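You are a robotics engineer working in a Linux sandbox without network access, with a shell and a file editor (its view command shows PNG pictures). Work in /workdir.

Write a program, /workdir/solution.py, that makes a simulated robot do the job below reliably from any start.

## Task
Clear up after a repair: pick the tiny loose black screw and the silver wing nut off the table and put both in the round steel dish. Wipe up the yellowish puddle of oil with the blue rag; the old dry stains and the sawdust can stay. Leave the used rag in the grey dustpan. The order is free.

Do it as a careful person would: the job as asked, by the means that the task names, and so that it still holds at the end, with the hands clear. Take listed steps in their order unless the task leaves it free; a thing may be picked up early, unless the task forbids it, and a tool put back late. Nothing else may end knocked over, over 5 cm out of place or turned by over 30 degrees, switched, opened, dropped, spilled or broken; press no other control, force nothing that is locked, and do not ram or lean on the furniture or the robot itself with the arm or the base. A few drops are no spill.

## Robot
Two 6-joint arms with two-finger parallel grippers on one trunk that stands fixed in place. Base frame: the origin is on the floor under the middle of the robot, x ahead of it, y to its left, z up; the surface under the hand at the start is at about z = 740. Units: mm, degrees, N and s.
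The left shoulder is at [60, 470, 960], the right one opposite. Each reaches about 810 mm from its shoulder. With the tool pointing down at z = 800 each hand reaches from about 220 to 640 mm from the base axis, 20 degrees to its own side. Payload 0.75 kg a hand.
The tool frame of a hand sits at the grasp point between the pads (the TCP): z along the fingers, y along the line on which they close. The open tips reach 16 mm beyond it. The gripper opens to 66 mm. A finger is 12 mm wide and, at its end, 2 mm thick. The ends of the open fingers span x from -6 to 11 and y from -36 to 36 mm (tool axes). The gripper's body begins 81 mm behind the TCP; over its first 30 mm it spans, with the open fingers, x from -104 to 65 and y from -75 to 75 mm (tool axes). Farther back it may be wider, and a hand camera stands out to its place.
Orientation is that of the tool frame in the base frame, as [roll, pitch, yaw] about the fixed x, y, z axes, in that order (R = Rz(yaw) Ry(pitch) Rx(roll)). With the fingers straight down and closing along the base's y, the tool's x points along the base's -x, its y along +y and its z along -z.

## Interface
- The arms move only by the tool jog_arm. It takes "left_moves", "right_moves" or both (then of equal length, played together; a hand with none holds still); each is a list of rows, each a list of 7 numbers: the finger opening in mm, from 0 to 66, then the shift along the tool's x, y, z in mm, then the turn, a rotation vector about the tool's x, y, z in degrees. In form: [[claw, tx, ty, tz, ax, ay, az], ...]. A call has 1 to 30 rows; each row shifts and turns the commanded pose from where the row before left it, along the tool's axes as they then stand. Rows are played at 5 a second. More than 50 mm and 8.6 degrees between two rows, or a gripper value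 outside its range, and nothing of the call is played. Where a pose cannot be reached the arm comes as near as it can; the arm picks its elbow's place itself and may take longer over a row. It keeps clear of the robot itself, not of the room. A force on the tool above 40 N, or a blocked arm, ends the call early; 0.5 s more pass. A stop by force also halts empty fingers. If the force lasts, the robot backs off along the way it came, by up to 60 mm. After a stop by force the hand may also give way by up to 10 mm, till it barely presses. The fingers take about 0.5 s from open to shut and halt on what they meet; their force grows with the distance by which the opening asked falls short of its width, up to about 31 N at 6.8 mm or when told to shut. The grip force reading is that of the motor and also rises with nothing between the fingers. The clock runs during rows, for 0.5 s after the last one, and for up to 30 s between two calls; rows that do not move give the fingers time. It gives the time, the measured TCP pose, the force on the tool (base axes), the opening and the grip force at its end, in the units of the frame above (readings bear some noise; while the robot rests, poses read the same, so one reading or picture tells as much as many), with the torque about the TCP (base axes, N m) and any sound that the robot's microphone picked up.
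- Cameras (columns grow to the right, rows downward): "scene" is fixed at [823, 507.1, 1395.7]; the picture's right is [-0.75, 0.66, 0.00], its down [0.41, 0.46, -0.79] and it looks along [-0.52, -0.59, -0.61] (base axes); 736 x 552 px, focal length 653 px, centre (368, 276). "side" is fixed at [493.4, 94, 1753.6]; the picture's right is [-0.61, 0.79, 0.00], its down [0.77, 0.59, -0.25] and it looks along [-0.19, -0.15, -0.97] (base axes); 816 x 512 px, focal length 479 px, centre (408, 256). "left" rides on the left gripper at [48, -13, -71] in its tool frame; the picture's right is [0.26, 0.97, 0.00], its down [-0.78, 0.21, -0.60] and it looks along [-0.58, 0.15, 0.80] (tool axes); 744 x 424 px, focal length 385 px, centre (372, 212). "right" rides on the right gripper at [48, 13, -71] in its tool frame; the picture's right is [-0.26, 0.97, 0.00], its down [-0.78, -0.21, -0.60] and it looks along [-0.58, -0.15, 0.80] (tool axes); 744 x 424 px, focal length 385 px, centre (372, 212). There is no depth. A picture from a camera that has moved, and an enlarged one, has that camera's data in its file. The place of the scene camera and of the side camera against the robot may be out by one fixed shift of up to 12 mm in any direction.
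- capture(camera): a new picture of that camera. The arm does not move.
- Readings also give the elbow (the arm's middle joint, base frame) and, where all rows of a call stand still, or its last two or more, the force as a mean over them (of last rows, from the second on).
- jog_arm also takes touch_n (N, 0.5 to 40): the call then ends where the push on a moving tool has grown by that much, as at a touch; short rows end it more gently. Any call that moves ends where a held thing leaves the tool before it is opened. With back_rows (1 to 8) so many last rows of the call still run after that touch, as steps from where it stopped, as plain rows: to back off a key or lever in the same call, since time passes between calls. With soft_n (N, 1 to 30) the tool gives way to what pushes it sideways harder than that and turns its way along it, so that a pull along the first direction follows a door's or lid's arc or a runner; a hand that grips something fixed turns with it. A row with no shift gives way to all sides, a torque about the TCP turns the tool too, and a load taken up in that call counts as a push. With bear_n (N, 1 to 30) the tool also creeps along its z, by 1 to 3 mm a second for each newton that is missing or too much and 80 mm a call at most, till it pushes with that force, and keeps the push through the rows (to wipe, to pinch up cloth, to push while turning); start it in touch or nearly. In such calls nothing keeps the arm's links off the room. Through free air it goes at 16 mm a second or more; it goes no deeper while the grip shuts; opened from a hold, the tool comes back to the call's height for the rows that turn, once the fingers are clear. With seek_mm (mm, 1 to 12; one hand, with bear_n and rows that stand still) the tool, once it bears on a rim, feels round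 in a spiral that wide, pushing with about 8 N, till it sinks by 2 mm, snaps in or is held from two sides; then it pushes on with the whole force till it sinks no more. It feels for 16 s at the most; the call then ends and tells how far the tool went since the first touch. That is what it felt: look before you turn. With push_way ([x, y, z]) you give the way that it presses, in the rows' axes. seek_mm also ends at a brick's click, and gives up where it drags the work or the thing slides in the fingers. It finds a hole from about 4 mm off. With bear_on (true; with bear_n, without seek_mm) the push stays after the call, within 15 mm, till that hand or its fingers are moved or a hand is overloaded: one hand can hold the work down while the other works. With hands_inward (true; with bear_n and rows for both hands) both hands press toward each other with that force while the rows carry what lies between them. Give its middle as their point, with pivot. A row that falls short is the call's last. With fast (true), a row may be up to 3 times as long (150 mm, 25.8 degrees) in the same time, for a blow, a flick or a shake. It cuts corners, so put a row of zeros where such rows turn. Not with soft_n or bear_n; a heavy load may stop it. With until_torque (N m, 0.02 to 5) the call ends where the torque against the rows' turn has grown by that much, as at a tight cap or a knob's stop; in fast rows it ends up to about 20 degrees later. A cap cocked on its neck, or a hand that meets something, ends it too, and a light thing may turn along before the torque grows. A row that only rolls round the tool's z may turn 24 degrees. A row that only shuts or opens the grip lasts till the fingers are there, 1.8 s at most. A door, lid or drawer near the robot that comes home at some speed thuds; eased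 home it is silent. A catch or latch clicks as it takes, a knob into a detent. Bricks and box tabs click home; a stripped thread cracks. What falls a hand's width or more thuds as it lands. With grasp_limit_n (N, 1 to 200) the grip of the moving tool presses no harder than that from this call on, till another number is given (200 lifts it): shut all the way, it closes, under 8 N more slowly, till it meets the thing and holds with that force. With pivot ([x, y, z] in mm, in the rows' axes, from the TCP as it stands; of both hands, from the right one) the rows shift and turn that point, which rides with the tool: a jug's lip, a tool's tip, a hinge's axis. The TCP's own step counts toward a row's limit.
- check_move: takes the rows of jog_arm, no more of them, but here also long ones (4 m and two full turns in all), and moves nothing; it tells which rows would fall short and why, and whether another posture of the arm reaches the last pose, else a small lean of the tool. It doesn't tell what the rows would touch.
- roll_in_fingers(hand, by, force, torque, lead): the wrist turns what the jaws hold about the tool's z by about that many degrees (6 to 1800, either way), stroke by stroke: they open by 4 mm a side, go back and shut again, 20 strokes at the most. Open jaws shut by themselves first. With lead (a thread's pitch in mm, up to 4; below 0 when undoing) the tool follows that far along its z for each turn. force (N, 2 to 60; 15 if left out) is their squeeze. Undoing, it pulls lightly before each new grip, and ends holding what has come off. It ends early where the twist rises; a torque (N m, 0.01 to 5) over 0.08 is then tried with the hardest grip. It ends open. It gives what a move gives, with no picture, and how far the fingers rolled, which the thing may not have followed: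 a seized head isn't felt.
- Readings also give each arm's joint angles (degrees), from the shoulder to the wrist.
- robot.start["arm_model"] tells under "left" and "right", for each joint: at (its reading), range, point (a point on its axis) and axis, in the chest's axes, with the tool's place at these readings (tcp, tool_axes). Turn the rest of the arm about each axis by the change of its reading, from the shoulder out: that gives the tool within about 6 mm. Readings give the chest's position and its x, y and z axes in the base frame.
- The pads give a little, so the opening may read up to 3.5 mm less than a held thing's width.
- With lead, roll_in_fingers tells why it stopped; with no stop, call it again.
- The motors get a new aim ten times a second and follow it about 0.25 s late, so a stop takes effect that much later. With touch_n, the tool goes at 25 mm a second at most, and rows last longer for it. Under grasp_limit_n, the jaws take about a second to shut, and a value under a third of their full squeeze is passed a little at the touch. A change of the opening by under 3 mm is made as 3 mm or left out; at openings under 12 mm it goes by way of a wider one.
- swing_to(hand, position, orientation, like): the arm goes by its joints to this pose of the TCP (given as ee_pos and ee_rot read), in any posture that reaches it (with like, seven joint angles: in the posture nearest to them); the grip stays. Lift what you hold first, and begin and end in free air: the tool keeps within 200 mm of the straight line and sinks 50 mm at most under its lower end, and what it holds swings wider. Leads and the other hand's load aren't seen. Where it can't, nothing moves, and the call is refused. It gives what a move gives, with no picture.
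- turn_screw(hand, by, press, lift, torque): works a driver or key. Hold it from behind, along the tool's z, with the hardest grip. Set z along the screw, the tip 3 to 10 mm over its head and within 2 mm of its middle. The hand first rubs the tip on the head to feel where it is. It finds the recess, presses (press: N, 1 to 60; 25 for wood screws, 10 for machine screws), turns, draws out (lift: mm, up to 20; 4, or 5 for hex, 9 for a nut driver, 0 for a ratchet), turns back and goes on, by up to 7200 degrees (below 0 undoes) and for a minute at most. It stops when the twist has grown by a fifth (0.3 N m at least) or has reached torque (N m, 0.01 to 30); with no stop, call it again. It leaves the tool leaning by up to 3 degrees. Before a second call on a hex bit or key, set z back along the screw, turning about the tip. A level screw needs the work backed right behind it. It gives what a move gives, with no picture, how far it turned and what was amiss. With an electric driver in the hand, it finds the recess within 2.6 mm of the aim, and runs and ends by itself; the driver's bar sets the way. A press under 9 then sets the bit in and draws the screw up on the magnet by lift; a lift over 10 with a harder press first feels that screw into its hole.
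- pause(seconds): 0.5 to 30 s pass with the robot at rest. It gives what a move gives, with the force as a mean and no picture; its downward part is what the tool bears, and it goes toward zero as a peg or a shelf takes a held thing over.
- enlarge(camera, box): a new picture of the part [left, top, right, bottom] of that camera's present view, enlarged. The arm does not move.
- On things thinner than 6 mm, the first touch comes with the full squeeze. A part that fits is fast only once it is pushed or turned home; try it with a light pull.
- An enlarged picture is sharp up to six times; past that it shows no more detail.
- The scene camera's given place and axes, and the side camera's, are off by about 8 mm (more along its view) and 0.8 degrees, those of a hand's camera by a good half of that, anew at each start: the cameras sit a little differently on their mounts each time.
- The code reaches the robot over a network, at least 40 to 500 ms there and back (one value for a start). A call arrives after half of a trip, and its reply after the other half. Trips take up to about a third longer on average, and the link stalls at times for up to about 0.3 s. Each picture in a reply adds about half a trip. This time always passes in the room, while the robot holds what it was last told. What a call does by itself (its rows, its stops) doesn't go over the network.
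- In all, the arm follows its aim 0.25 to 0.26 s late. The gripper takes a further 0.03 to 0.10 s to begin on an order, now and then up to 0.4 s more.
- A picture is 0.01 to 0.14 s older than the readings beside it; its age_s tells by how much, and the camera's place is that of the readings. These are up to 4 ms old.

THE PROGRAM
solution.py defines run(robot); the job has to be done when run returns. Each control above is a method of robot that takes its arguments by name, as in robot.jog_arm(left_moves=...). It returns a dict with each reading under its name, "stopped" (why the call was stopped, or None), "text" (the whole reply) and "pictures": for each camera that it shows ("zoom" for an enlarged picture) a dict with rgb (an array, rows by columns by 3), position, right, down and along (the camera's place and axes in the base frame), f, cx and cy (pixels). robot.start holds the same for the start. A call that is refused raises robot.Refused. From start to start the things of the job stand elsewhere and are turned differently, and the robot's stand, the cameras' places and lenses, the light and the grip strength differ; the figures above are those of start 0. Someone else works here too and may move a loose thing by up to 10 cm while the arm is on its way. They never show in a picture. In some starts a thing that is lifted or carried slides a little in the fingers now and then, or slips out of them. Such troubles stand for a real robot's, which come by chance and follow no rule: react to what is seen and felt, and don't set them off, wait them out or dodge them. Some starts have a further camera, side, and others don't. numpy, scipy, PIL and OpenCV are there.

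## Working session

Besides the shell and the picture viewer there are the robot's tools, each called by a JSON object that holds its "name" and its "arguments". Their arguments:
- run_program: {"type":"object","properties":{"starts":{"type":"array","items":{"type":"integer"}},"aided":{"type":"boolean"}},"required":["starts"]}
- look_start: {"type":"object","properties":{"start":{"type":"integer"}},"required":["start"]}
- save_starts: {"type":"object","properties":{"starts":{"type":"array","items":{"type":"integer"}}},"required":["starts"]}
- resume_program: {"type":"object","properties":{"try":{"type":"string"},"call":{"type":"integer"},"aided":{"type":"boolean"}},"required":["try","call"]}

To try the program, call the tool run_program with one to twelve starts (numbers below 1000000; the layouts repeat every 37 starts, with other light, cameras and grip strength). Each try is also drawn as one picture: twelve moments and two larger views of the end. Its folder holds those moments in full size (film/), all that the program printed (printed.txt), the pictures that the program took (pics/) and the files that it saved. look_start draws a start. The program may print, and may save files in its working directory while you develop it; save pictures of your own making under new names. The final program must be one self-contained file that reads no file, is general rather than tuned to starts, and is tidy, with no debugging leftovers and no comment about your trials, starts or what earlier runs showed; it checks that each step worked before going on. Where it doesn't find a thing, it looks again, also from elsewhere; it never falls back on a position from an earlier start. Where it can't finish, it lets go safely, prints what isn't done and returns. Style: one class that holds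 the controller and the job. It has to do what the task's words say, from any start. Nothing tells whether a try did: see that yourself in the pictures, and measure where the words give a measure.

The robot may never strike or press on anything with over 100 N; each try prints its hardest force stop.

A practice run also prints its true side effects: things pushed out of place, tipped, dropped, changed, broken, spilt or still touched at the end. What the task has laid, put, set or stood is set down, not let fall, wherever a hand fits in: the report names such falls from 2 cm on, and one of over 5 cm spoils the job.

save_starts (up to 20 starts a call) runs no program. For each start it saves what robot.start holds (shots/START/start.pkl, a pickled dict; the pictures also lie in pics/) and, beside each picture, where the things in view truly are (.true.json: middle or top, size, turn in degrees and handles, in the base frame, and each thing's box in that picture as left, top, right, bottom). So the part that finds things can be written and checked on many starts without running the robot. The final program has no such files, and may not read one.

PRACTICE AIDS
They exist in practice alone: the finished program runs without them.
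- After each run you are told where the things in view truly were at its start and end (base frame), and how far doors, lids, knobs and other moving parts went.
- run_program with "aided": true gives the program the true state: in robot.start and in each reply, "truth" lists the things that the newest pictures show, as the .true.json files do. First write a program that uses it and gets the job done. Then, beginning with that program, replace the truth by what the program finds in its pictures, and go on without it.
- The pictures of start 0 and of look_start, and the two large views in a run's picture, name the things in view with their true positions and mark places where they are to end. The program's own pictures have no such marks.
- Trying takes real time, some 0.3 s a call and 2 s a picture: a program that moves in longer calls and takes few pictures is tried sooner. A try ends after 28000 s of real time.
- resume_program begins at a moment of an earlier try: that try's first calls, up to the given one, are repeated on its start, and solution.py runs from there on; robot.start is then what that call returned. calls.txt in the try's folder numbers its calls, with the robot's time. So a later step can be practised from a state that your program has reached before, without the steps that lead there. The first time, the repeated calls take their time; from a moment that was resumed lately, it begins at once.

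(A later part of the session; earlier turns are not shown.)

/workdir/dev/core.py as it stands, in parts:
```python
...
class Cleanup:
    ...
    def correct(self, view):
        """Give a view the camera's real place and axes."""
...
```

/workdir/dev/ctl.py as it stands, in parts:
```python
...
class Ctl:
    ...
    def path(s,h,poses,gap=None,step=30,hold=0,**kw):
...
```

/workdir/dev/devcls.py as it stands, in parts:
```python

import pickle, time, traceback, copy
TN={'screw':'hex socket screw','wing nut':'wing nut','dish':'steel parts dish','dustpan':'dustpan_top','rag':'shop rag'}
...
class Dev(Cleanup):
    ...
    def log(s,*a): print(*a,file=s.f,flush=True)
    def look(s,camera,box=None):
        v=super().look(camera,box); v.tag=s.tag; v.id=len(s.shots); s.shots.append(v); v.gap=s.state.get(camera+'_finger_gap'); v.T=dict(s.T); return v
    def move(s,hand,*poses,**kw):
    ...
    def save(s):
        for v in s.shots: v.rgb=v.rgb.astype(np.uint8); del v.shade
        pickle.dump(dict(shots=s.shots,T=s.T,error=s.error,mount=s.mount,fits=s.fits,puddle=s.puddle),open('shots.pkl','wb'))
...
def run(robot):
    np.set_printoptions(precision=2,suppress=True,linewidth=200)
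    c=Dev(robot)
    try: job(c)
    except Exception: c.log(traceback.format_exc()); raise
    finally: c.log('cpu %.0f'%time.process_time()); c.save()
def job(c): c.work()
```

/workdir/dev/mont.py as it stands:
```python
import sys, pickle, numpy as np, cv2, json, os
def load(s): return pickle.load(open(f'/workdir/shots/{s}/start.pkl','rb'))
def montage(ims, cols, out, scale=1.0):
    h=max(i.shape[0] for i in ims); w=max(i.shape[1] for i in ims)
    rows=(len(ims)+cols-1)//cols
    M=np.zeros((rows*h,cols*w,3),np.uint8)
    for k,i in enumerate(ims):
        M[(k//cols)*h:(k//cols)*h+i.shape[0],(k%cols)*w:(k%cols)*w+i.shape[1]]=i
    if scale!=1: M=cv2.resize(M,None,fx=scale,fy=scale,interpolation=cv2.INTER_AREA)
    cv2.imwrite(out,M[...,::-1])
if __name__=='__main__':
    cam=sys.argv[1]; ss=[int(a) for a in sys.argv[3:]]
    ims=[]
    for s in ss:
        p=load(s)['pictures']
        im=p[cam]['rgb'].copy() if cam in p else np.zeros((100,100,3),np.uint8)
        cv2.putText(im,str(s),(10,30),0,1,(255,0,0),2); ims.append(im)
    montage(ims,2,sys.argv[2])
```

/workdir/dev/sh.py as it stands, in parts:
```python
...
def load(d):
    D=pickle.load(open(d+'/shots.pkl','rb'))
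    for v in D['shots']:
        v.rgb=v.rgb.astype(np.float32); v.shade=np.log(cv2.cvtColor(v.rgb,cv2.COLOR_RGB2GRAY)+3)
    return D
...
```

View /workdir/runs/015_start4/film.png

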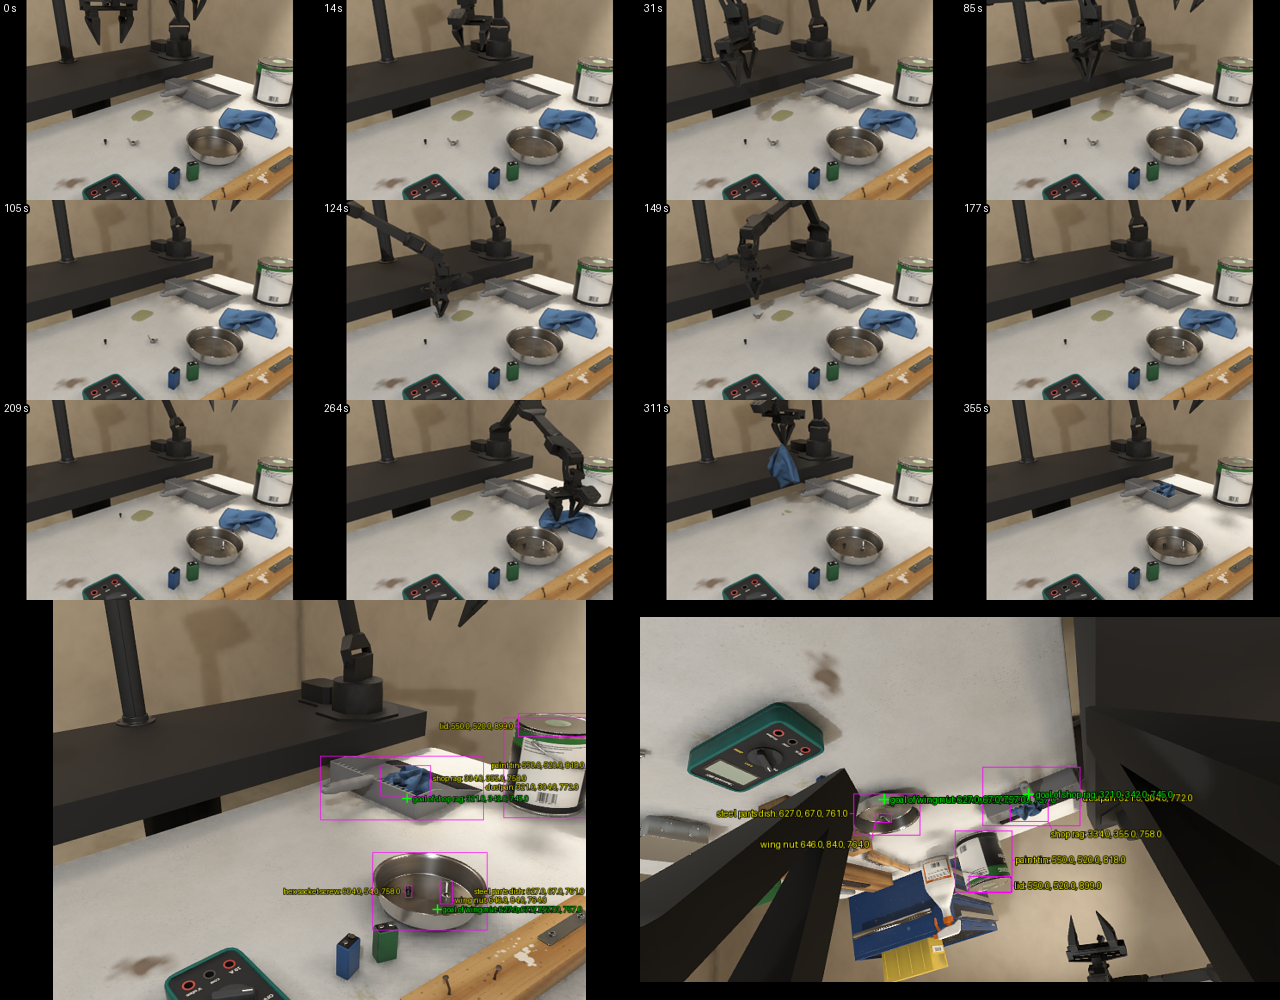

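```bash
cd /workdir; for s in 29 9; do echo == $s; cut -c1-190 runs/015_start$s/log.txt | tail -n +7 | grep -v "^ *[0-9.]* \(left\|right\) -> .*gap [0-9.]* $"; done
```

```text
== 29
   fit dish v0.. n14 -> [626. -93. 740.] yaw 0 rest 0 score 0.60 next [0.27, 0.29, 0.21] | err [8. 1.]
   fit dustpan v0.. n14 -> [334. 242. 740.] yaw 90 rest 0 score 0.44 next [0.2, 0.14, 0.15] | err [4. 2.]
   fit wing nut v0.. n14 -> [514. -97. 740.] yaw 162 rest 0 score 0.47 next [0.28, 0.24, 0.28] | err [7. 0.]
   ex wing nut v14 n4 [514. -97. 740.] -> 0.52 r0 yaw 162 d [1. 0.] err [8. 0.]
   fit screw v0.. n14 -> [ 221. -324.  740.] yaw 0 rest 0 score 0.64 next [0.3, 0.27, 0.38] | err [ 6. -0.]
   ex screw v18 n4 [ 221. -324.  740.] -> 0.62 r0 yaw 0 d [ 1. -1.] err [ 7. -1.]
   rag v0.. (array([589., 134., 750.]), 25020, 0.0) [597. 137. 751.]
   oil v0.. (909, array([ 326., -101.,  740.]))
100.9 > pick_part ['wing nut']
   ex wing nut v22 n1 [515. -97. 740.] -> 0.56 r0 yaw 159 d [ 1. -2.] err [ 9. -2.]
119.5 right touch [515. -98. 756.]: 4.0/4N 1.9/4N 1.3/7N 1.3/10N xy [0.3 1. ] F [-24.8, -18.7, 9.6] 
122.2 right grip 0 -> 11.6/33.2 [516.  -97.2 759.1]
123.7 > put_in_dish ['right', 'wing nut']
132.9 > set_down ['right', 'wing nut']
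137.1 right touch [609. -78. 772.]: 4.5/8N xy [-1.6 -0.2] F [-10.6, -5.9, 8.0] 
140.2 right grip 24 -> 23.6/0.1 [607.4 -77.9 775.6]
   ex wing nut v29 n1 [611. -74. 754.] -> 0.52 r0 yaw 33 d [5. 6.] err [9. 3.]
142.0 > let_go ['right', 'wing nut']
153.2 > pick_part ['screw']
   ex screw v34 n1 [ 222. -325.  740.] -> 0.55 r0 yaw 0 d [ 1. -3.] err [ 8. -4.]
169.3 right touch [ 225. -329.  757.]: 3.4/6N 1.1/9N 1.0/17N xy [-0.4 -0.3] F [-11.3, -7.5, 17.4] 
172.0 right grip 0 -> 7.3/33.1 [ 225.4 -328.9  757.8]
173.5 > put_in_dish ['right', 'screw']
182.8 > set_down ['right', 'screw']
190.3 right touch [ 634. -115.  771.]: 3.5/6N 3.7/6N 3.7/6N 3.8/7N xy [0.9 0.8] F [-23.4, -15.9, 6.7] 
193.8 right grip 20 -> 20.2/0.1 [ 635.4 -113.5  774.6]
   ex screw v41 n1 [ 641. -113.  754.] -> 0.65 r2 yaw 195 d [-3. -1.] err [ 8. -0.]
195.6 > let_go ['right', 'screw']
206.8 > pick_rag []
   rag v46.. (array([597., 134., 750.]), 24147, 0.0) [597. 137. 751.]
227.0 left touch [587. 137. 759.]: 5.7/6N 5.8/4N 2.5/6N 2.7/5N xy [ 1.6 -0.7] F [1.7, -1.3, 5.2] 
233.1 left grip 0 -> 4.1/11.0 [589.1 135.1 761.6]
235.5 > wipe ['left']
248.9 left touch [324. -97. 757.]: 4.4/7N 4.1/7N 4.1/9N 4.1/10N xy [ 1.  -2.1] F [2.1, -4.1, 9.7] 
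   oil v50.. (0, '')
276.0 > put_in_dustpan ['left']
282.8 > set_down ['left', 'rag']
294.2 left touch [334. 242. 774.]: 2.7/7N 1.0/6N 0.3/5N -3.0/7N xy [-0.6 -0.1] F [0.0, -0.6, 7.3] 
301.5 left grip 50 -> 50.3/0.1 [334.  241.4 771.2]
303.2 > let_go ['left', 'rag']
313.1 > find ['rag']
   rag v60.. (array([342., 262., 750.]), 7452, 1.0) [332. 247. 757.]
   oil v64.. (0, '')
cpu 43
== 9
   fit dish v0.. n14 -> [648.  73. 740.] yaw 0 rest 0 score 0.54 next [0.2, 0.24, 0.21] | err [ 6. -3.]
   fit dustpan v0.. n14 -> [334. 412. 740.] yaw 259 rest 0 score 0.48 next [0.35, 0.16, 0.19] | err [3. 0.]
   fit wing nut v0.. n14 -> [579. -73. 740.] yaw 3 rest 0 score 0.45 next [0.23, 0.24, 0.23] | err [ 4. -1.]
   ex wing nut v14 n4 [579. -73. 740.] -> 0.49 r0 yaw 0 d [1. 0.] err [ 4. -1.]
   fit screw v0.. n14 -> [ 475. -168.  740.] yaw 0 rest 0 score 0.60 next [0.34, 0.38, 0.26] | err [ 3. -1.]
   ex screw v18 n4 [ 475. -168.  740.] -> 0.62 r0 yaw 0 d [0. 0.] err [ 3. -1.]
   rag v0.. (array([638., 283., 750.]), 25425, 0.0) [647. 287. 751.]
   oil v0.. (933, array([374.,  49., 740.]))
 87.0 > pick_part ['wing nut']
   ex wing nut v22 n1 [579. -73. 740.] -> 0.40 r0 yaw -3 d [ 2. -1.] err [ 6. -1.]
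101.5 right touch [575. -74. 756.]: 3.7/6N 2.7/8N 2.6/8N 2.4/12N xy [0.8 1.8] F [7.3, 13.1, 12.1] 
103.7 right grip 0 -> 11.6/32.9 [575.9 -72.7 759. ]
105.0 > put_in_dish ['right', 'wing nut']
109.3 > set_down ['right', 'wing nut']
113.5 right touch [280.   0. 756.]: 5.3/8N 5.3/-0N 5.5/13N xy [1.3 3.4] F [1.4, 5.3, 13.2] 
115.7 right grip 24 -> 23.6/0.1 [281.4   4.2 761.8]
117.2 > let_go ['right', 'wing nut']
128.9 > find ['wing nut']
   ex wing nut v27 n4 [281.   3. 740.] -> 0.42 r0 yaw 63 d [-2. -5.] err [3. 2.]
133.8 > pick_part ['wing nut']
   ex wing nut v31 n1 [279.  -2. 740.] -> 0.47 r0 yaw 60 d [-4. -2.] err [-1. -0.]
149.1 left touch [275.  -4. 756.]: 4.4/5N 3.2/5N 1.3/5N -0.7/4N -1.1/10N xy [ 0.4 -1.1] F [-2.0, 3.7, 9.8] 
151.3 left grip 0 -> 11.6/33.0 [275.6  -5.3 756.1]
152.8 > put_in_dish ['left', 'wing nut']
160.7 > set_down ['left', 'wing nut']
163.4 left touch [630.  59. 770.]: 6.7/10N xy [ 1.7 -2.8] F [-25.6, 12.7, 10.3] 
165.6 left grip 24 -> 23.6/0.1 [632.2  55.5 777.1]
   ex wing nut v38 n1 [637.  50. 754.] -> 0.14 r0 yaw 36 d [6. 5.] err [ -1. -14.]
167.1 > let_go ['left', 'wing nut']
177.3 > find ['wing nut']
   ex wing nut v43 n4 [637.  50. 754.] -> 0.46 r1 yaw 183 d [12. 15.] err [ 5. -5.]
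177.3 > pick_part ['screw']
   ex screw v47 n1 [ 475. -168.  740.] -> 0.64 r0 yaw 0 d [1. 1.] err [ 3. -0.]
192.6 right touch [ 475. -167.  756.]: 3.6/3N 2.2/4N 1.4/8N 1.4/13N xy [0.6 0.1] F [3.1, 1.6, 12.8] 
194.8 right grip 0 -> 7.2/32.7 [ 476.7 -166.9  759.1]
196.1 > put_in_dish ['right', 'screw']
199.8 > set_down ['right', 'screw']
204.2 right touch [280.   0. 756.]: 6.6/5N 3.5/7N 3.5/9N xy [0.1 1. ] F [-0.5, -1.9, 9.0] 
206.4 right grip 20 -> 20.1/0.1 [280.4   1.3 759.7]
207.8 > let_go ['right', 'screw']
218.0 > find ['screw']
   ex screw v52 n4 [280.   1. 740.] -> 0.54 r0 yaw 0 d [-1. -1.] err [3. 0.]
222.8 > pick_part ['screw']
   ex screw v56 n1 [279.   0. 740.] -> 0.61 r0 yaw 0 d [-2. -1.] err [ 2. -0.]
242.7 left touch [278.  -0. 756.]: 4.1/6N 2.1/5N -0.4/5N -1.2/5N -1.3/9N xy [ 0.2 -1.8] F [0.1, -1.9, 9.2] 
244.9 left grip 0 -> 5.9/33.3 [278.3  -2.5 755. ]
246.4 > put_in_dish ['left', 'screw']
254.5 > set_down ['left', 'screw']
258.1 left touch [636. 107. 772.]: 3.6/5N 3.2/7N xy [0.8 0. ] F [-19.6, 12.4, 7.4] 
260.3 left grip 20 -> 19.8/0.1 [638.8 108.2 776.7]
   ex screw v63 n1 [642. 104. 754.] -> 0.19 r1 yaw 0 d [-10.   5.] err [-1. -2.]
261.8 > let_go ['left', 'screw']
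271.6 > find ['screw']
   ex screw v68 n4 [642. 104. 754.] -> 0.60 r2 yaw 120 d [-6.  9.] err [3. 2.]
271.6 > pick_rag []
   rag v72.. (array([647., 281., 750.]), 21213, 0.0) [647. 287. 751.]
288.2 left touch [635. 283. 759.]: 4.6/2N 2.9/6N 2.7/8N 2.6/9N xy [ 0.8 -0.5] F [-19.7, 6.2, 9.4] 
294.1 left grip 0 -> 2.5/4.6 [636.6 282.2 761.2]
296.4 > wipe ['left']
308.4 left touch [373.  50. 756.]: 6.3/7N 5.5/8N 4.9/9N xy [ 1.4 -0.2] F [-10.3, 12.7, 9.2] 
   oil v76.. (0, '')
334.6 > put_in_dustpan ['left']
340.2 > set_down ['left', 'rag']
349.4 left touch [334. 412. 774.]: 3.6/8N 1.5/7N -0.0/6N -2.5/6N xy [-0.6 -0.8] F [-11.3, 3.7, 6.1] 
351.6 left grip 50 -> 49.6/0.0 [334.1 410.6 771.5]
353.1 > let_go ['left', 'rag']
361.2 > find ['rag']
   rag v86.. (array([337., 415., 750.]), 11628, 1.0) [337. 416. 757.]
   oil v90.. (0, '')
cpu 48
```

```bash
cd /workdir; python - <<'E'
import pickle,glob,os
for d in sorted(glob.glob('shots/*'),key=lambda p:int(os.path.basename(p)) if os.path.basename(p).isdigit() else -1):
    try:
        s=pickle.load(open(d+'/start.pkl','rb')); print(os.path.basename(d), 'side' in s['pictures'],end='; ')
    except Exception as e: print(d,e)
E
```

```text
0 True; 1 True; 2 True; 3 True; 4 True; 5 True; 6 True; 7 True; 8 True; 9 True; 10 True; 11 True; 12 True; 13 True; 14 True; 15 True; 16 True; 17 True; 18 True; 19 True; 20 True; 21 True; 22 True; 23 True; 24 True; 25 True; 26 True; 27 True; 28 True; 29 True; 30 True; 31 True; 32 True; 33 True; 34 True; 35 True; 36 True; 37 True; 38 True; 39 True; 40 True; 41 True; 42 True; 43 True; 44 True; 45 True; 46 True; 1000 True; 2000 True; 3000 True; 50000 True; 700001 True; 
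```

{"name": "run_program", "arguments": {"starts": [28,32,20,22,33,17,25,1,16,18,30,0], "aided": true}}

```text
start 28: the program did not end by itself; ended at 369 s after 235 calls; force stops 0; side effects: none; picture: runs/016_start28/film.png
truly, at the start (base frame, mm): hex socket screw middle [297.0, -245.0, 748.0], turned 48.0 degrees; steel parts dish middle [612.0, 31.0, 761.0], turned 106.0 degrees; wing nut middle [381.0, -96.0, 750.0], turned 43.0 degrees; shop rag middle [647.0, 237.0, 751.0], its own corners [[675.0, 264.0, 741.0], [747.0, 204.0, 741.0], [656.0, 128.0, 765.0], [530.0, 280.0, 741.0]], 54% lying open; dustpan top [380.0, 340.0, 745.0], turned 90.0 degrees; dustpan middle [380.0, 302.0, 772.0], turned 90.0 degrees; lid middle [600.0, 470.0, 899.0], turned -90.0 degrees
truly, at the end (base frame, mm): hex socket screw middle [604.0, 67.0, 758.0], turned 73.0 degrees; steel parts dish middle [611.0, 30.0, 761.0], turned 107.0 degrees; wing nut middle [607.0, 28.0, 759.0], turned -178.0 degrees; shop rag middle [647.0, 237.0, 751.0], its own corners [[675.0, 264.0, 741.0], [747.0, 204.0, 741.0], [656.0, 128.0, 765.0], [530.0, 280.0, 741.0]], 54% lying open; dustpan top [380.0, 340.0, 745.0], turned 90.0 degrees; lid middle [600.0, 470.0, 899.0], turned -90.0 degrees; dustpan middle [380.0, 302.0, 772.0], turned 90.0 degrees; paint tin middle [600.0, 470.0, 818.0], turned -90.0 degrees
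truly, parts that move: multimeter dial turns from -60 (shut) to 60 (open) degrees: -60 at the start, -60 to -60 on the way, -60 at the end

start 32: the simulator could not run this start; take another

start 20: the program ran to its end; ended at 334 s after 181 calls; force stops 0; side effects: none; picture: runs/016_start20/film.png
truly, at the start (base frame, mm): steel parts dish middle [483.0, 13.0, 761.0], turned 95.0 degrees; wing nut middle [520.0, -119.0, 750.0], turned -137.0 degrees; shop rag middle [597.0, 237.0, 751.0], its own corners [[625.0, 264.0, 741.0], [697.0, 204.0, 741.0], [606.0, 129.0, 765.0], [479.0, 280.0, 741.0]], 54% lying open; dustpan top [313.0, 375.0, 745.0], turned -80.0 degrees; dustpan middle [306.0, 412.0, 772.0], turned -80.0 degrees; multimeter dial middle [636.0, -290.0, 779.0], turned to -60.0 degrees (shut -60.0, open 60.0); multimeter middle [650.0, -290.0, 757.0], turned -90.0 degrees; lid middle [550.0, 470.0, 899.0], turned -90.0 degrees
truly, at the end (base frame, mm): hex socket screw middle [469.0, 27.0, 758.0], turned 117.0 degrees; steel parts dish middle [483.0, 13.0, 761.0], turned 95.0 degrees; wing nut middle [518.0, 14.0, 764.0], turned -131.0 degrees; shop rag middle [325.0, 384.0, 754.0], its own corners [[309.0, 420.0, 744.0], [428.0, 395.0, 746.0], [287.0, 342.0, 748.0], [252.0, 355.0, 745.0]], 32% lying open; dustpan top [313.0, 375.0, 745.0], turned -80.0 degrees; lid middle [550.0, 470.0, 899.0], turned -90.0 degrees; dustpan middle [306.0, 412.0, 772.0], turned -80.0 degrees; paint tin middle [550.0, 470.0, 818.0], turned -90.0 degrees
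truly, parts that move: multimeter dial turns from -60 (shut) to 60 (open) degrees: -60 at the start, -60 to -60 on the way, -60 at the end; degreaser bottle trigger turns from 0 (shut) to 20 (open) degrees: -0 at the start, -0 to -0 on the way, -0 at the end
Done.

start 22: the program ran to its end; ended at 353 s after 180 calls; force stops 0; side effects: none; picture: runs/016_start22/film.png
truly, at the start (base frame, mm): steel parts dish middle [592.0, -122.0, 761.0], turned 94.0 degrees; wing nut middle [474.0, -26.0, 750.0], turned 126.0 degrees; shop rag middle [647.0, 237.0, 751.0], its own corners [[675.0, 264.0, 741.0], [747.0, 204.0, 741.0], [656.0, 129.0, 765.0], [529.0, 280.0, 741.0]], 54% lying open; dustpan top [339.0, 347.0, 745.0], turned 102.0 degrees; dustpan middle [347.0, 310.0, 772.0], turned 102.0 degrees; lid middle [600.0, 470.0, 899.0], turned -90.0 degrees; paint tin middle [600.0, 470.0, 818.0], turned -90.0 degrees; nine-volt battery middle [700.0, -150.0, 764.0], turned -76.0 degrees
truly, at the end (base frame, mm): hex socket screw middle [587.0, -153.0, 762.0], turned 135.0 degrees; steel parts dish middle [592.0, -122.0, 761.0], turned 94.0 degrees; wing nut middle [633.0, -122.0, 764.0], turned -157.0 degrees; shop rag middle [346.0, 348.0, 755.0], its own corners [[352.0, 419.0, 745.0], [425.0, 335.0, 749.0], [277.0, 275.0, 744.0], [277.0, 369.0, 747.0]], 32% lying open; dustpan top [339.0, 347.0, 745.0], turned 102.0 degrees; lid middle [600.0, 470.0, 899.0], turned -90.0 degrees; dustpan middle [347.0, 310.0, 772.0], turned 102.0 degrees; paint tin middle [600.0, 470.0, 818.0], turned -90.0 degrees
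truly, parts that move: multimeter dial turns from -60 (shut) to 60 (open) degrees: -60 at the start, -60 to -60 on the way, -60 at the end; degreaser bottle trigger turns from 0 (shut) to 20 (open) degrees: -0 at the start, -0 to -0 on the way, -0 at the end
Done.

start 33: the program ran to its end; ended at 326 s after 180 calls; force stops 0; side effects: none; picture: runs/016_start33/film.png
truly, at the start (base frame, mm): steel parts dish middle [595.0, -37.0, 761.0], turned -76.0 degrees; wing nut middle [588.0, -160.0, 750.0], turned -95.0 degrees; shop rag middle [647.0, 187.0, 751.0], its own corners [[675.0, 214.0, 741.0], [747.0, 154.0, 741.0], [656.0, 78.0, 765.0], [529.0, 230.0, 741.0]], 54% lying open; dustpan top [380.0, 290.0, 745.0], turned 90.0 degrees; dustpan middle [380.0, 252.0, 772.0], turned 90.0 degrees; multimeter dial middle [686.0, -340.0, 779.0], turned to -60.0 degrees (shut -60.0, open 60.0); nine-volt battery middle [700.0, -200.0, 764.0], turned -76.0 degrees; nine-volt battery middle [710.0, -150.0, 764.0], turned -111.0 degrees; multimeter middle [700.0, -340.0, 757.0], turned -90.0 degrees; lid middle [600.0, 420.0, 899.0], turned -90.0 degrees
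truly, at the end (base frame, mm): hex socket screw middle [608.0, -58.0, 758.0], turned -74.0 degrees; steel parts dish middle [595.0, -37.0, 761.0], turned -76.0 degrees; wing nut middle [588.0, -20.0, 764.0], turned -104.0 degrees; shop rag middle [382.0, 298.0, 757.0], its own corners [[365.0, 310.0, 745.0], [421.0, 302.0, 745.0], [326.0, 250.0, 748.0], [352.0, 333.0, 754.0]], 22% lying open; dustpan top [380.0, 290.0, 745.0], turned 90.0 degrees; lid middle [600.0, 420.0, 899.0], turned -90.0 degrees; dustpan middle [380.0, 252.0, 772.0], turned 90.0 degrees; paint tin middle [600.0, 420.0, 818.0], turned -90.0 degrees
truly, parts that move: multimeter dial turns from -60 (shut) to 60 (open) degrees: -60 at the start, -60 to -60 on the way, -60 at the end; degreaser bottle trigger turns from 0 (shut) to 20 (open) degrees: -0 at the start, -0 to -0 on the way, -0 at the end
Done.

start 17: the program ran to its end; ended at 547 s after 288 calls; force stops 0; side effects: none; picture: runs/016_start17/film.png
truly, at the start (base frame, mm): hex socket screw middle [444.0, -286.0, 748.0], turned -42.0 degrees; steel parts dish middle [651.0, -120.0, 761.0], turned 106.0 degrees; wing nut middle [402.0, -233.0, 750.0], turned 10.0 degrees; shop rag middle [647.0, 87.0, 751.0], its own corners [[675.0, 114.0, 741.0], [747.0, 54.0, 741.0], [656.0, -21.0, 765.0], [529.0, 130.0, 741.0]], 54% lying open; dustpan top [345.0, 326.0, 745.0], turned 97.0 degrees; dustpan middle [350.0, 288.0, 772.0], turned 97.0 degrees; lid middle [600.0, 320.0, 899.0], turned -90.0 degrees; nine-volt battery middle [710.0, -250.0, 764.0], turned -111.0 degrees; nine-volt battery middle [700.0, -300.0, 764.0], turned -76.0 degrees
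truly, at the end (base frame, mm): hex socket screw middle [640.0, -99.0, 758.0], turned -34.0 degrees; steel parts dish middle [651.0, -120.0, 761.0], turned 106.0 degrees; wing nut middle [673.0, -133.0, 764.0], turned 43.0 degrees; shop rag middle [347.0, 331.0, 758.0], its own corners [[305.0, 375.0, 747.0], [363.0, 323.0, 744.0], [342.0, 305.0, 744.0], [326.0, 315.0, 744.0]], 17% lying open; dustpan top [345.0, 326.0, 745.0], turned 97.0 degrees; dustpan middle [350.0, 288.0, 772.0], turned 97.0 degrees; lid middle [600.0, 320.0, 899.0], turned -90.0 degrees; paint tin middle [600.0, 320.0, 818.0], turned -90.0 degrees
truly, parts that move: degreaser bottle trigger turns from 0 (shut) to 20 (open) degrees: -0 at the start, -0 to -0 on the way, -0 at the end; multimeter dial turns from -60 (shut) to 60 (open) degrees: -60 at the start, -60 to -60 on the way, -60 at the end
Done.

start 25: the program ran to its end; ended at 334 s after 172 calls; force stops 0; side effects: none; picture: runs/016_start25/film.png
truly, at the start (base frame, mm): hex socket screw middle [332.0, -261.0, 748.0], turned -53.0 degrees; steel parts dish middle [551.0, 18.0, 761.0], turned 14.0 degrees; wing nut middle [510.0, -125.0, 750.0], turned 140.0 degrees; shop rag middle [647.0, 237.0, 751.0], its own corners [[675.0, 264.0, 741.0], [747.0, 204.0, 741.0], [656.0, 129.0, 765.0], [529.0, 280.0, 741.0]], 54% lying open; dustpan top [342.0, 341.0, 745.0], turned 96.0 degrees; nine-volt battery middle [700.0, -150.0, 764.0], turned -76.0 degrees; multimeter dial middle [686.0, -290.0, 779.0], turned to -60.0 degrees (shut -60.0, open 60.0); nine-volt battery middle [710.0, -100.0, 764.0], turned -111.0 degrees; multimeter middle [700.0, -290.0, 757.0], turned -90.0 degrees;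 dustpan middle [346.0, 303.0, 772.0], turned 96.0 degrees
truly, at the end (base frame, mm): hex socket screw middle [569.0, -1.0, 758.0], turned -58.0 degrees; steel parts dish middle [551.0, 18.0, 761.0], turned 14.0 degrees; wing nut middle [543.0, 33.0, 765.0], turned -139.0 degrees; shop rag middle [359.0, 359.0, 757.0], its own corners [[340.0, 362.0, 745.0], [426.0, 412.0, 746.0], [309.0, 311.0, 746.0], [303.0, 382.0, 745.0]], 23% lying open; dustpan top [342.0, 341.0, 745.0], turned 96.0 degrees; lid middle [600.0, 470.0, 899.0], turned -90.0 degrees; dustpan middle [346.0, 303.0, 772.0], turned 96.0 degrees; paint tin middle [600.0, 470.0, 818.0], turned -90.0 degrees
truly, parts that move: multimeter dial turns from -60 (shut) to 60 (open) degrees: -60 at the start, -60 to -60 on the way, -60 at the end; degreaser bottle trigger turns from 0 (shut) to 20 (open) degrees: -0 at the start, -0 to -0 on the way, -0 at the end
Done.

start 1: the program ran to its end; ended at 417 s after 212 calls; force stops 0; side effects: none; picture: runs/016_start1/film.png
truly, at the start (base frame, mm): hex socket screw middle [352.0, -138.0, 748.0], turned -180.0 degrees; steel parts dish middle [594.0, 54.0, 761.0], turned 90.0 degrees; wing nut middle [474.0, -9.0, 750.0], turned 8.0 degrees; shop rag middle [647.0, 287.0, 751.0], its own corners [[675.0, 314.0, 741.0], [747.0, 254.0, 741.0], [656.0, 179.0, 765.0], [529.0, 330.0, 741.0]], 54% lying open; dustpan top [343.0, 386.0, 745.0], turned -103.0 degrees; dustpan middle [352.0, 423.0, 772.0], turned -103.0 degrees; lid middle [600.0, 520.0, 899.0], turned -90.0 degrees; paint tin middle [600.0, 520.0, 818.0], turned -90.0 degrees
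truly, at the end (base frame, mm): hex socket screw middle [580.0, 38.0, 758.0], turned -141.0 degrees; steel parts dish middle [594.0, 54.0, 761.0], turned 90.0 degrees; wing nut middle [609.0, 73.0, 764.0], turned -46.0 degrees; shop rag middle [353.0, 383.0, 757.0], its own corners [[354.0, 434.0, 744.0], [425.0, 397.0, 746.0], [327.0, 319.0, 746.0], [303.0, 421.0, 744.0]], 22% lying open; dustpan top [343.0, 386.0, 745.0], turned -103.0 degrees; dustpan middle [352.0, 423.0, 772.0], turned -103.0 degrees; lid middle [600.0, 520.0, 899.0], turned -90.0 degrees; paint tin middle [600.0, 520.0, 818.0], turned -90.0 degrees
truly, parts that move: multimeter dial turns from -60 (shut) to 60 (open) degrees: -60 at the start, -60 to -60 on the way, -60 at the end; degreaser bottle trigger turns from 0 (shut) to 20 (open) degrees: -0 at the start, -0 to -0 on the way, -0 at the end
Done.

start 16: the simulator could not run this start; take another

start 18: the program did not end by itself; ended at 207 s after 147 calls; force stops 0; side effects: socket screw is still touched; parts dish is still touched; picture: runs/016_start18/film.png
truly, at the start (base frame, mm): hex socket screw middle [264.0, -138.0, 748.0], turned 75.0 degrees; steel parts dish middle [628.0, 88.0, 761.0], turned 100.0 degrees; wing nut middle [468.0, -42.0, 750.0], turned 83.0 degrees; shop rag middle [647.0, 287.0, 751.0], its own corners [[675.0, 314.0, 741.0], [747.0, 254.0, 741.0], [656.0, 178.0, 765.0], [530.0, 330.0, 741.0]], 54% lying open; dustpan top [358.0, 407.0, 745.0], turned 74.0 degrees; lid middle [600.0, 520.0, 899.0], turned -90.0 degrees; dustpan middle [347.0, 370.0, 772.0], turned 74.0 degrees; paint tin middle [600.0, 520.0, 818.0], turned -90.0 degrees; degreaser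 bottle trigger middle [815.0, 537.0, 965.0], turned to -0.0 degrees (shut 0.0, open 20.0); degreaser bottle middle [780.0, 550.0, 875.0], turned 160.0 degrees
truly, at the end (base frame, mm): steel parts dish middle [628.0, 88.0, 761.0], turned 100.0 degrees; wing nut middle [640.0, 110.0, 764.0], turned 143.0 degrees; shop rag middle [647.0, 287.0, 751.0], its own corners [[675.0, 314.0, 741.0], [747.0, 254.0, 741.0], [656.0, 178.0, 765.0], [530.0, 330.0, 741.0]], 54% lying open; dustpan top [358.0, 407.0, 745.0], turned 74.0 degrees; nine-volt battery middle [710.0, -50.0, 764.0], turned -111.0 degrees; nine-volt battery middle [700.0, -100.0, 764.0], turned -76.0 degrees; pine batten middle [830.0, 50.0, 755.0], turned -95.0 degrees; cross-head screw middle [834.0, 100.0, 769.0], turned -95.0 degrees; old nail middle [833.0, -13.0, 774.0], turned -95.0 degrees; mending plate middle [837.0, 130.0, 771.0], turned -95.0 degrees; cross-head screw middle [840.0, 159.0, 769.0], turned -95.0 degrees; multimeter dial middle [686.0, -240.0, 779.0], turned to -60.0 degrees (shut -60.0, open 60.0); multimeter middle [700.0, -240.0, 757.0], turned -90.0 degrees; wire brush middle [872.0, 381.0, 754.0], turned -94.0 degrees; large hex bolt middle [1005.0, 230.0, 786.0], turned -87.0 degrees; dustpan middle [347.0, 370.0, 772.0], turned 74.0 degrees
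truly, parts that move: degreaser bottle trigger turns from 0 (shut) to 20 (open) degrees: -0 at the start, -0 to -0 on the way, -0 at the end; multimeter dial turns from -60 (shut) to 60 (open) degrees: -60 at the start, -60 to -60 on the way, -60 at the end

start 30: the program ran to its end; ended at 325 s after 177 calls; force stops 0; side effects: none; picture: runs/016_start30/film.png
truly, at the start (base frame, mm): hex socket screw middle [309.0, -147.0, 748.0], turned -175.0 degrees; steel parts dish middle [567.0, 29.0, 761.0], turned -164.0 degrees; wing nut middle [370.0, -83.0, 750.0], turned -52.0 degrees; shop rag middle [597.0, 237.0, 751.0], its own corners [[625.0, 264.0, 741.0], [697.0, 204.0, 741.0], [606.0, 128.0, 765.0], [480.0, 280.0, 741.0]], 54% lying open; dustpan top [334.0, 407.0, 745.0], turned -90.0 degrees; lid middle [550.0, 470.0, 899.0], turned -90.0 degrees; dustpan middle [334.0, 445.0, 772.0], turned -90.0 degrees; paint tin middle [550.0, 470.0, 818.0], turned -90.0 degrees; degreaser bottle middle [730.0, 500.0, 875.0], turned 160.0 degrees
truly, at the end (base frame, mm): hex socket screw middle [547.0, 46.0, 758.0], turned 154.0 degrees; steel parts dish middle [567.0, 29.0, 761.0], turned -164.0 degrees; wing nut middle [584.0, 13.0, 765.0], turned -110.0 degrees; shop rag middle [340.0, 389.0, 757.0], its own corners [[346.0, 447.0, 744.0], [406.0, 428.0, 758.0], [314.0, 328.0, 748.0], [261.0, 388.0, 749.0]], 25% lying open; dustpan top [334.0, 407.0, 745.0], turned -90.0 degrees; lid middle [550.0, 470.0, 899.0], turned -90.0 degrees; dustpan middle [334.0, 445.0, 772.0], turned -90.0 degrees; paint tin middle [550.0, 470.0, 818.0], turned -90.0 degrees
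truly, parts that move: multimeter dial turns from -60 (shut) to 60 (open) degrees: -60 at the start, -60 to -60 on the way, -60 at the end; degreaser bottle trigger turns from 0 (shut) to 20 (open) degrees: -0 at the start, -0 to -0 on the way, -0 at the end
Done.

start 0: the program ran to its end; ended at 415 s after 223 calls; force stops 0; side effects: none; picture: runs/016_start0/film.png
truly, at the start (base frame, mm): hex socket screw middle [289.0, -319.0, 748.0], turned -25.0 degrees; steel parts dish middle [620.0, -126.0, 761.0], turned -108.0 degrees; wing nut middle [578.0, -262.0, 750.0], turned -148.0 degrees; shop rag middle [647.0, 87.0, 751.0], its own corners [[675.0, 114.0, 741.0], [747.0, 54.0, 741.0], [656.0, -22.0, 765.0], [529.0, 130.0, 741.0]], 54% lying open; dustpan top [339.0, 170.0, 745.0], turned 97.0 degrees; dustpan middle [344.0, 132.0, 772.0], turned 97.0 degrees; lid middle [600.0, 320.0, 899.0], turned -90.0 degrees; paint tin middle [600.0, 320.0, 818.0], turned -90.0 degrees; nine-volt battery middle [700.0, -300.0, 764.0], turned -76.0 degrees; multimeter dial middle [686.0, -440.0, 779.0], turned to -60.0 degrees (shut -60.0, open 60.0); nine-volt battery middle [710.0, -250.0, 764.0], turned -111.0 degrees; multimeter middle [700.0, -440.0, 757.0], turned -90.0 degrees
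truly, at the end (base frame, mm): hex socket screw middle [609.0, -109.0, 758.0], turned -5.0 degrees; steel parts dish middle [620.0, -126.0, 761.0], turned -108.0 degrees; wing nut middle [651.0, -132.0, 764.0], turned -149.0 degrees; shop rag middle [342.0, 176.0, 755.0], its own corners [[391.0, 214.0, 749.0], [338.0, 145.0, 744.0], [264.0, 147.0, 747.0], [341.0, 206.0, 745.0]], 24% lying open; dustpan top [339.0, 170.0, 745.0], turned 97.0 degrees; lid middle [600.0, 320.0, 899.0], turned -90.0 degrees; paint tin middle [600.0, 320.0, 818.0], turned -90.0 degrees; dustpan middle [344.0, 132.0, 772.0], turned 97.0 degrees
truly, parts that move: multimeter dial turns from -60 (shut) to 60 (open) degrees: -60 at the start, -60 to -60 on the way, -60 at the end; degreaser bottle trigger turns from 0 (shut) to 20 (open) degrees: -0 at the start, -0 to -0 on the way, -0 at the end
Done.
```

```bash
cd /workdir; for s in 28 18 32 16; do echo == $s; ls runs/016_start$s; tail -n 8 runs/016_start$s/log.txt | cut -c1-200; echo; tail -n 5 runs/016_start$s/printed.txt; tail -n 4 runs/016_start$s/calls.txt | cut -c1-200; done; df -h /workdir; free -m; du -sh runs
```

```text
== 28
calls.txt
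film
film.png
log.txt
pics
printed.txt
solution.py
328.3 > find ['screw']
   ex screw v68 n4 [613.  62. 754.] -> 0.47 r2 yaw 140 d [-6.  8.] err [2. 3.]
   fit screw v72.. n4 -> [606.  70. 754.] yaw 140 rest 2 score 0.55 next [0.29, 0.24] | err [2. 3.]
   ex screw v76 n4 [606.  70. 754.] -> 0.46 r2 yaw 140 d [0. 0.] err [2. 3.]
   ex screw v80 n4 [606.  69. 754.] -> 0.46 r2 yaw 140 d [-1.  1.] err [2. 3.]
   ex screw v84 n4 [605. 145. 740.] -> 0.25 r2 yaw 315 d [ 0. -1.] err [ 2. 77.]
   ex screw v88 n4 [638. 172. 740.] -> 0.20 r2 yaw 225 d [2. 5.] err [ 35. 110.]
342.7 > tour []

232 360.6 s capture
233 364.2 s jog_arm
234 365.7 s swing_to
235 368.5 s jog_arm
== 18
calls.txt
film
film.png
log.txt
pics
printed.txt
solution.py
191.8 left touch [279.  -1. 756.]: 4.3/4N 2.4/5N 1.8/7N 1.8/4N 1.7/11N xy [ 1.2 -3.7] F [1.1, -4.5, 11.1] 
194.0 left grip 0 -> 5.4/33.0 [280.3  -4.2 758.2]
195.3 left -> [279.  -1. 781.] err [-1.6  3.3 -1.5] lean 1 F [4.7, -8.1, -8.4] gap 5.4 
195.3 > put_in_dish ['left', 'screw']
199.5 left -> [611.  72. 810.] err [ 0.7 -0.3  2.4] lean 30 F [-24.3, 16.7, 3.0] gap 5.4 
203.7 left -> [611.  72. 782.] err [ 1.8 -0.3  2.4] lean 31 F [4.9, -1.7, 4.9] gap 5.4 
203.7 > set_down ['left', 'screw']
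205.5 left -> [611.  72. 781.] err [ 1.3 -0.2  0.3] lean 30 F [-23.1, 17.9, 3.8] gap 5.4 

144 204.2 s enlarge
145 204.5 s enlarge
146 205.5 s jog_arm
147 206.5 s jog_arm
== 32
log.txt
pics
printed.txt
solution.py
162.1 right -> [574.  -8. 780.] err [ 1.3 -1.6  1.1] lean 39 F [-13.3, -10.9, 6.4] gap 5.3 
162.1 > set_down ['right', 'screw']
165.2 right -> [574.  -8. 779.] err [ 0.5 -1.  -1.1] lean 39 F [-21.5, -16.7, 5.0] gap 5.3 
168.6 right touch [574.  -8. 770.]: 5.5/7N 5.4/8N 5.5/9N xy [2.6 1.5] F [-21.1, -17.0, 8.8] 
171.6 right grip 20 -> 20.5/0.1 [577.5  -6.4 777.3]
173.3 right -> [577.  -6. 807.] err [2.3 0.4 3.1] lean 39 F [1.7, 0.7, -7.9] gap 20.5 
   ex screw v41 n1 [580.  -1. 754.] -> 0.02 r2 yaw 225 d [ 5. 13.] err [19. 18.]
173.3 > let_go ['right', 'screw']

== 16
log.txt
pics
printed.txt
solution.py
208.2 left -> [599.  67. 780.] err [-0.1 -2.8  1. ] lean 30 F [6.2, -3.5, 4.1] gap 11.6 
208.2 > set_down ['left', 'wing nut']
212.6 left -> [599.  67. 779.] err [ 0.4 -2.2 -0.2] lean 30 F [24.5, -19.4, -6.3] gap 11.6 
214.6 left touch [599.  67. 770.]: 4.6/8N xy [ 1.2 -0.3] F [-22.4, 15.6, 7.8] 
218.0 left grip 24 -> 24.6/0.1 [600.4  66.7 774.6]
220.1 left -> [600.  67. 805.] err [-2.4  2.2 -6.9] lean 29 F [3.0, -1.7, -7.8] gap 24.6 
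   ex wing nut v38 n1 [605.  63. 754.] -> 0.40 r0 yaw 147 d [ 3. -3.] err [8. 2.]
220.1 > let_go ['left', 'wing nut']

Filesystem      Size  Used Avail Use% Mounted on
/dev/vda        252G  5.3G   76G   7% /
               total        used        free      shared  buff/cache   available
Mem:            3984         362        3479          13         367        3622
Swap:              0           0           0
3.5G	runstail: cannot open 'runs/016_start32/calls.txt' for reading: No such file or directory
tail: cannot open 'runs/016_start16/calls.txt' for reading: No such file or directory
```

```bash
cd /workdir; python - <<'E'
s=open('dev/devcls.py').read()
s=s.replace("v.id=len(s.shots); s.shots.append(v); v.gap=s.state.get(camera+'_finger_gap'); v.T=dict(s.T); return v",
"v.id=len(s.shots); v.gap=s.state.get(camera+'_finger_gap'); v.T=dict(s.T); c=copy.copy(v); c.rgb=cv2.imencode('.png',v.rgb.astype(np.uint8))[1]; del c.shade; s.shots.append(c); return v")
s=s.replace("for v in s.shots: v.rgb=v.rgb.astype(np.uint8); del v.shade","for v in s.shots[:14]: s.correct(v)")
s=s.replace("c.log('cpu %.0f'%time.process_time())","c.log('cpu %.0f mem %.0f'%(time.process_time(),resource.getrusage(0).ru_maxrss/1024))").replace("import pickle, time,","import resource, pickle, time,")
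open('dev/devcls.py','w').write(s)
E
cat dev/sh.py; cat > dev/lg.sh <<'E'
#!/bin/sh
cut -c1-190 $1/log.txt | tail -n +7 | grep -v "^ *[0-9.]* \(left\|right\) -> .*gap [0-9.]* $"
E
chmod +x dev/lg.sh; dev/lg.sh runs/016_start17
```

```text
import sys,pickle,cv2,numpy as np; sys.path.insert(0,'/workdir/dev')
from mont import montage
from core import project
def load(d):
    D=pickle.load(open(d+'/shots.pkl','rb'))
    for v in D['shots']:
        v.rgb=v.rgb.astype(np.float32); v.shade=np.log(cv2.cvtColor(v.rgb,cv2.COLOR_RGB2GRAY)+3)
    return D
if __name__=='__main__':
    D=load(sys.argv[1]); S=D['shots']
    if len(sys.argv)==2: print(' '.join('%d:%s/%s'%(i,s.camera,s.tag) for i,s in enumerate(S)))
    else:
        cols=int(sys.argv[2]); sc=float(sys.argv[3]); ims=[]
        for i in sys.argv[4:]:
            s=S[int(i)]; im=s.rgb.astype(np.uint8); cv2.putText(im,'%s %s'%(i,s.tag),(10,30),0,1,(255,0,0),2)
            for n,t in getattr(s,'T',D['T']).items():
                if n in('hex socket screw','wing nut','steel parts dish'):
                    c=np.array(t['centre'],float); 
                    for z in t['foot_top_z']:
                        c[2]=z; u=project(s,c); cv2.drawMarker(im,(int(u[0]),int(u[1])),(255,0,255),cv2.MARKER_CROSS,7,1)
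            ims.append(im)
        montage(ims,cols,'/workdir/view/a.png',sc)
   fit dish v0.. n14 -> [ 654. -119.  740.] yaw 0 rest 0 score 0.57 next [0.31, 0.26, 0.22] | err [3. 1.]
   fit dustpan v0.. n14 -> [344. 330. 740.] yaw 97 rest 0 score 0.50 next [0.21, 0.18, 0.17] | err [-1.  4.]
   fit wing nut v0.. n14 -> [ 402. -232.  740.] yaw 6 rest 0 score 0.53 next [0.28, 0.29, 0.25] | err [0. 0.]
   ex wing nut v14 n4 [ 402. -232.  740.] -> 0.44 r0 yaw 9 d [0. 0.] err [0. 0.]
   fit screw v0.. n14 -> [ 444. -286.  740.] yaw 0 rest 0 score 0.62 next [0.41, 0.27, 0.25] | err [ 0. -0.]
   ex screw v18 n4 [ 444. -286.  740.] -> 0.66 r0 yaw 0 d [0. 0.] err [ 0. -0.]
   rag v0.. (array([633.,  85., 750.]), 25470, 0.0) [647.  87. 751.]
   oil v0.. (965, array([ 370., -152.,  740.]))
 86.9 > pick_part ['wing nut']
   ex wing nut v22 n1 [ 402. -232.  740.] -> 0.53 r0 yaw 12 d [ 0. -3.] err [ 0. -2.]
 98.6 right touch [ 402. -235.  756.]: 2.6/5N 2.0/10N xy [-1.  -0.5] F [-4.2, -2.6, 10.1] 
100.9 right grip 0 -> 11.6/33.2 [ 401.5 -235.4  758.2]
102.2 > put_in_dish ['right', 'wing nut']
109.5 > set_down ['right', 'wing nut']
115.2 right touch [ 660. -143.  771.]: 11.9/4N 4.0/5N 3.9/-2N 4.0/9N xy [1.9 1.8] F [-22.6, -10.5, 8.6] 
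117.4 right grip 24 -> 23.6/0.1 [ 664.  -142.1  776. ]
   ex wing nut v29 n1 [ 668. -138.  754.] -> 0.44 r0 yaw 45 d [9. 7.] err [4. 2.]
118.9 > let_go ['right', 'wing nut']
129.0 > pick_part ['screw']
   ex screw v34 n1 [ 444. -286.  740.] -> 0.63 r0 yaw 0 d [1. 0.] err [ 1. -0.]
142.0 right touch [ 445. -286.  756.]: 3.6/6N 2.6/6N 2.1/7N 2.0/12N xy [-0.1  0.7] F [-16.2, -8.1, 12.5] 
144.3 right grip 0 -> 5.4/33.2 [ 445.  -285.5  758.3]
145.6 > put_in_dish ['right', 'screw']
151.6 > set_down ['right', 'screw']
157.2 right touch [ 637. -104.  770.]: 4.2/6N 4.1/6N 4.4/7N 4.0/10N xy [2.6 1.4] F [4.0, 1.1, 9.6] 
159.2 right grip 20 -> 19.6/0.1 [ 639.9 -101.4  776.5]
   ex screw v41 n1 [644. -97. 754.] -> 0.47 r2 yaw 235 d [-2. -2.] err [ 1. -0.]
160.7 > let_go ['right', 'screw']
170.6 > pick_rag []
   rag v46.. (array([640.,  83., 750.]), 26586, 0.0) [647.  87. 751.]
250.6 left touch [623.  94. 758.]: 6.8/6N 3.8/7N 3.4/3N 3.4/7N xy [ 1.8 -0.2] F [6.1, -3.5, 7.1] 
257.3 left grip 0 -> 2.4/12.9 [627.6  97.  761.1]
265.0 > set_down ['left', 'rag']
271.5 left touch [300.   0. 756.]: 9.6/13N xy [ 2.7 -1.4] F [-8.3, 16.6, 13.4] 
278.7 left grip 50 -> 50.3/0.0 [304.4  -2.7 767.2]
280.5 > let_go ['left', 'rag']
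293.9 > find ['rag']
   rag v54.. (array([316.,  14., 750.]), 9756, 0.0) [319.  15. 754.]
   oil v58.. (1177, array([ 370., -152.,  740.]))
304.6 > pick_rag []
   rag v62.. (array([315.,  11., 750.]), 9558, 0.0) [317.  15. 751.]
342.0 right touch [318.  15. 758.]: 3.9/8N xy [1.5 1.9] F [3.9, 7.8, 8.2] 
348.1 right grip 0 -> 6.6/12.0 [317.5  17.8 762.1]
350.4 > wipe ['right']
362.2 right touch [ 370. -152.  756.]: 7.8/8N 5.8/16N xy [1.6 2.2] F [6.3, 5.3, 15.5] 
   oil v66.. (0, '')
394.0 > put_in_dustpan ['right']
399.5 > set_down ['right', 'rag']
405.5 right touch [300.   0. 756.]: 7.8/14N xy [-0.6  3.1] F [-0.8, -0.9, 13.8] 
408.1 right grip 50 -> 49.6/0.1 [299.5   4.5 764.5]
409.8 > let_go ['right', 'rag']
423.9 > find ['rag']
   rag v73.. (array([309.,  -2., 750.]), 7731, 0.0) [308.  -1. 753.]
   oil v77.. (0, '')
434.2 > pick_rag []
   rag v81.. (array([310.,  -4., 750.]), 7281, 0.0) [308.   0. 752.]
451.7 left touch [304.  -1. 758.]: 7.1/7N 5.9/12N xy [ 1. -2.] F [10.3, -16.0, 12.0] 
454.5 left grip 0 -> 10.4/29.6 [306.3  -1.3 764.8]
456.9 > put_in_dustpan ['left']
463.6 > set_down ['left', 'rag']
474.5 left touch [344. 330. 774.]: 2.4/6N 1.9/6N 0.2/6N -1.3/7N xy [-0.2 -0.2] F [1.7, -0.5, 7.2] 
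477.1 left grip 50 -> 50.3/0.0 [343.2 329.3 772.8]
478.9 > let_go ['left', 'rag']
488.1 > find ['rag']
   rag v92.. None [347. 331. 758.]
488.1 > tour []
   rag v96.. (array([349., 337., 750.]), 6930, 1.0) [347. 331. 758.]
   oil v110.. (0, '')
cpu 119
```

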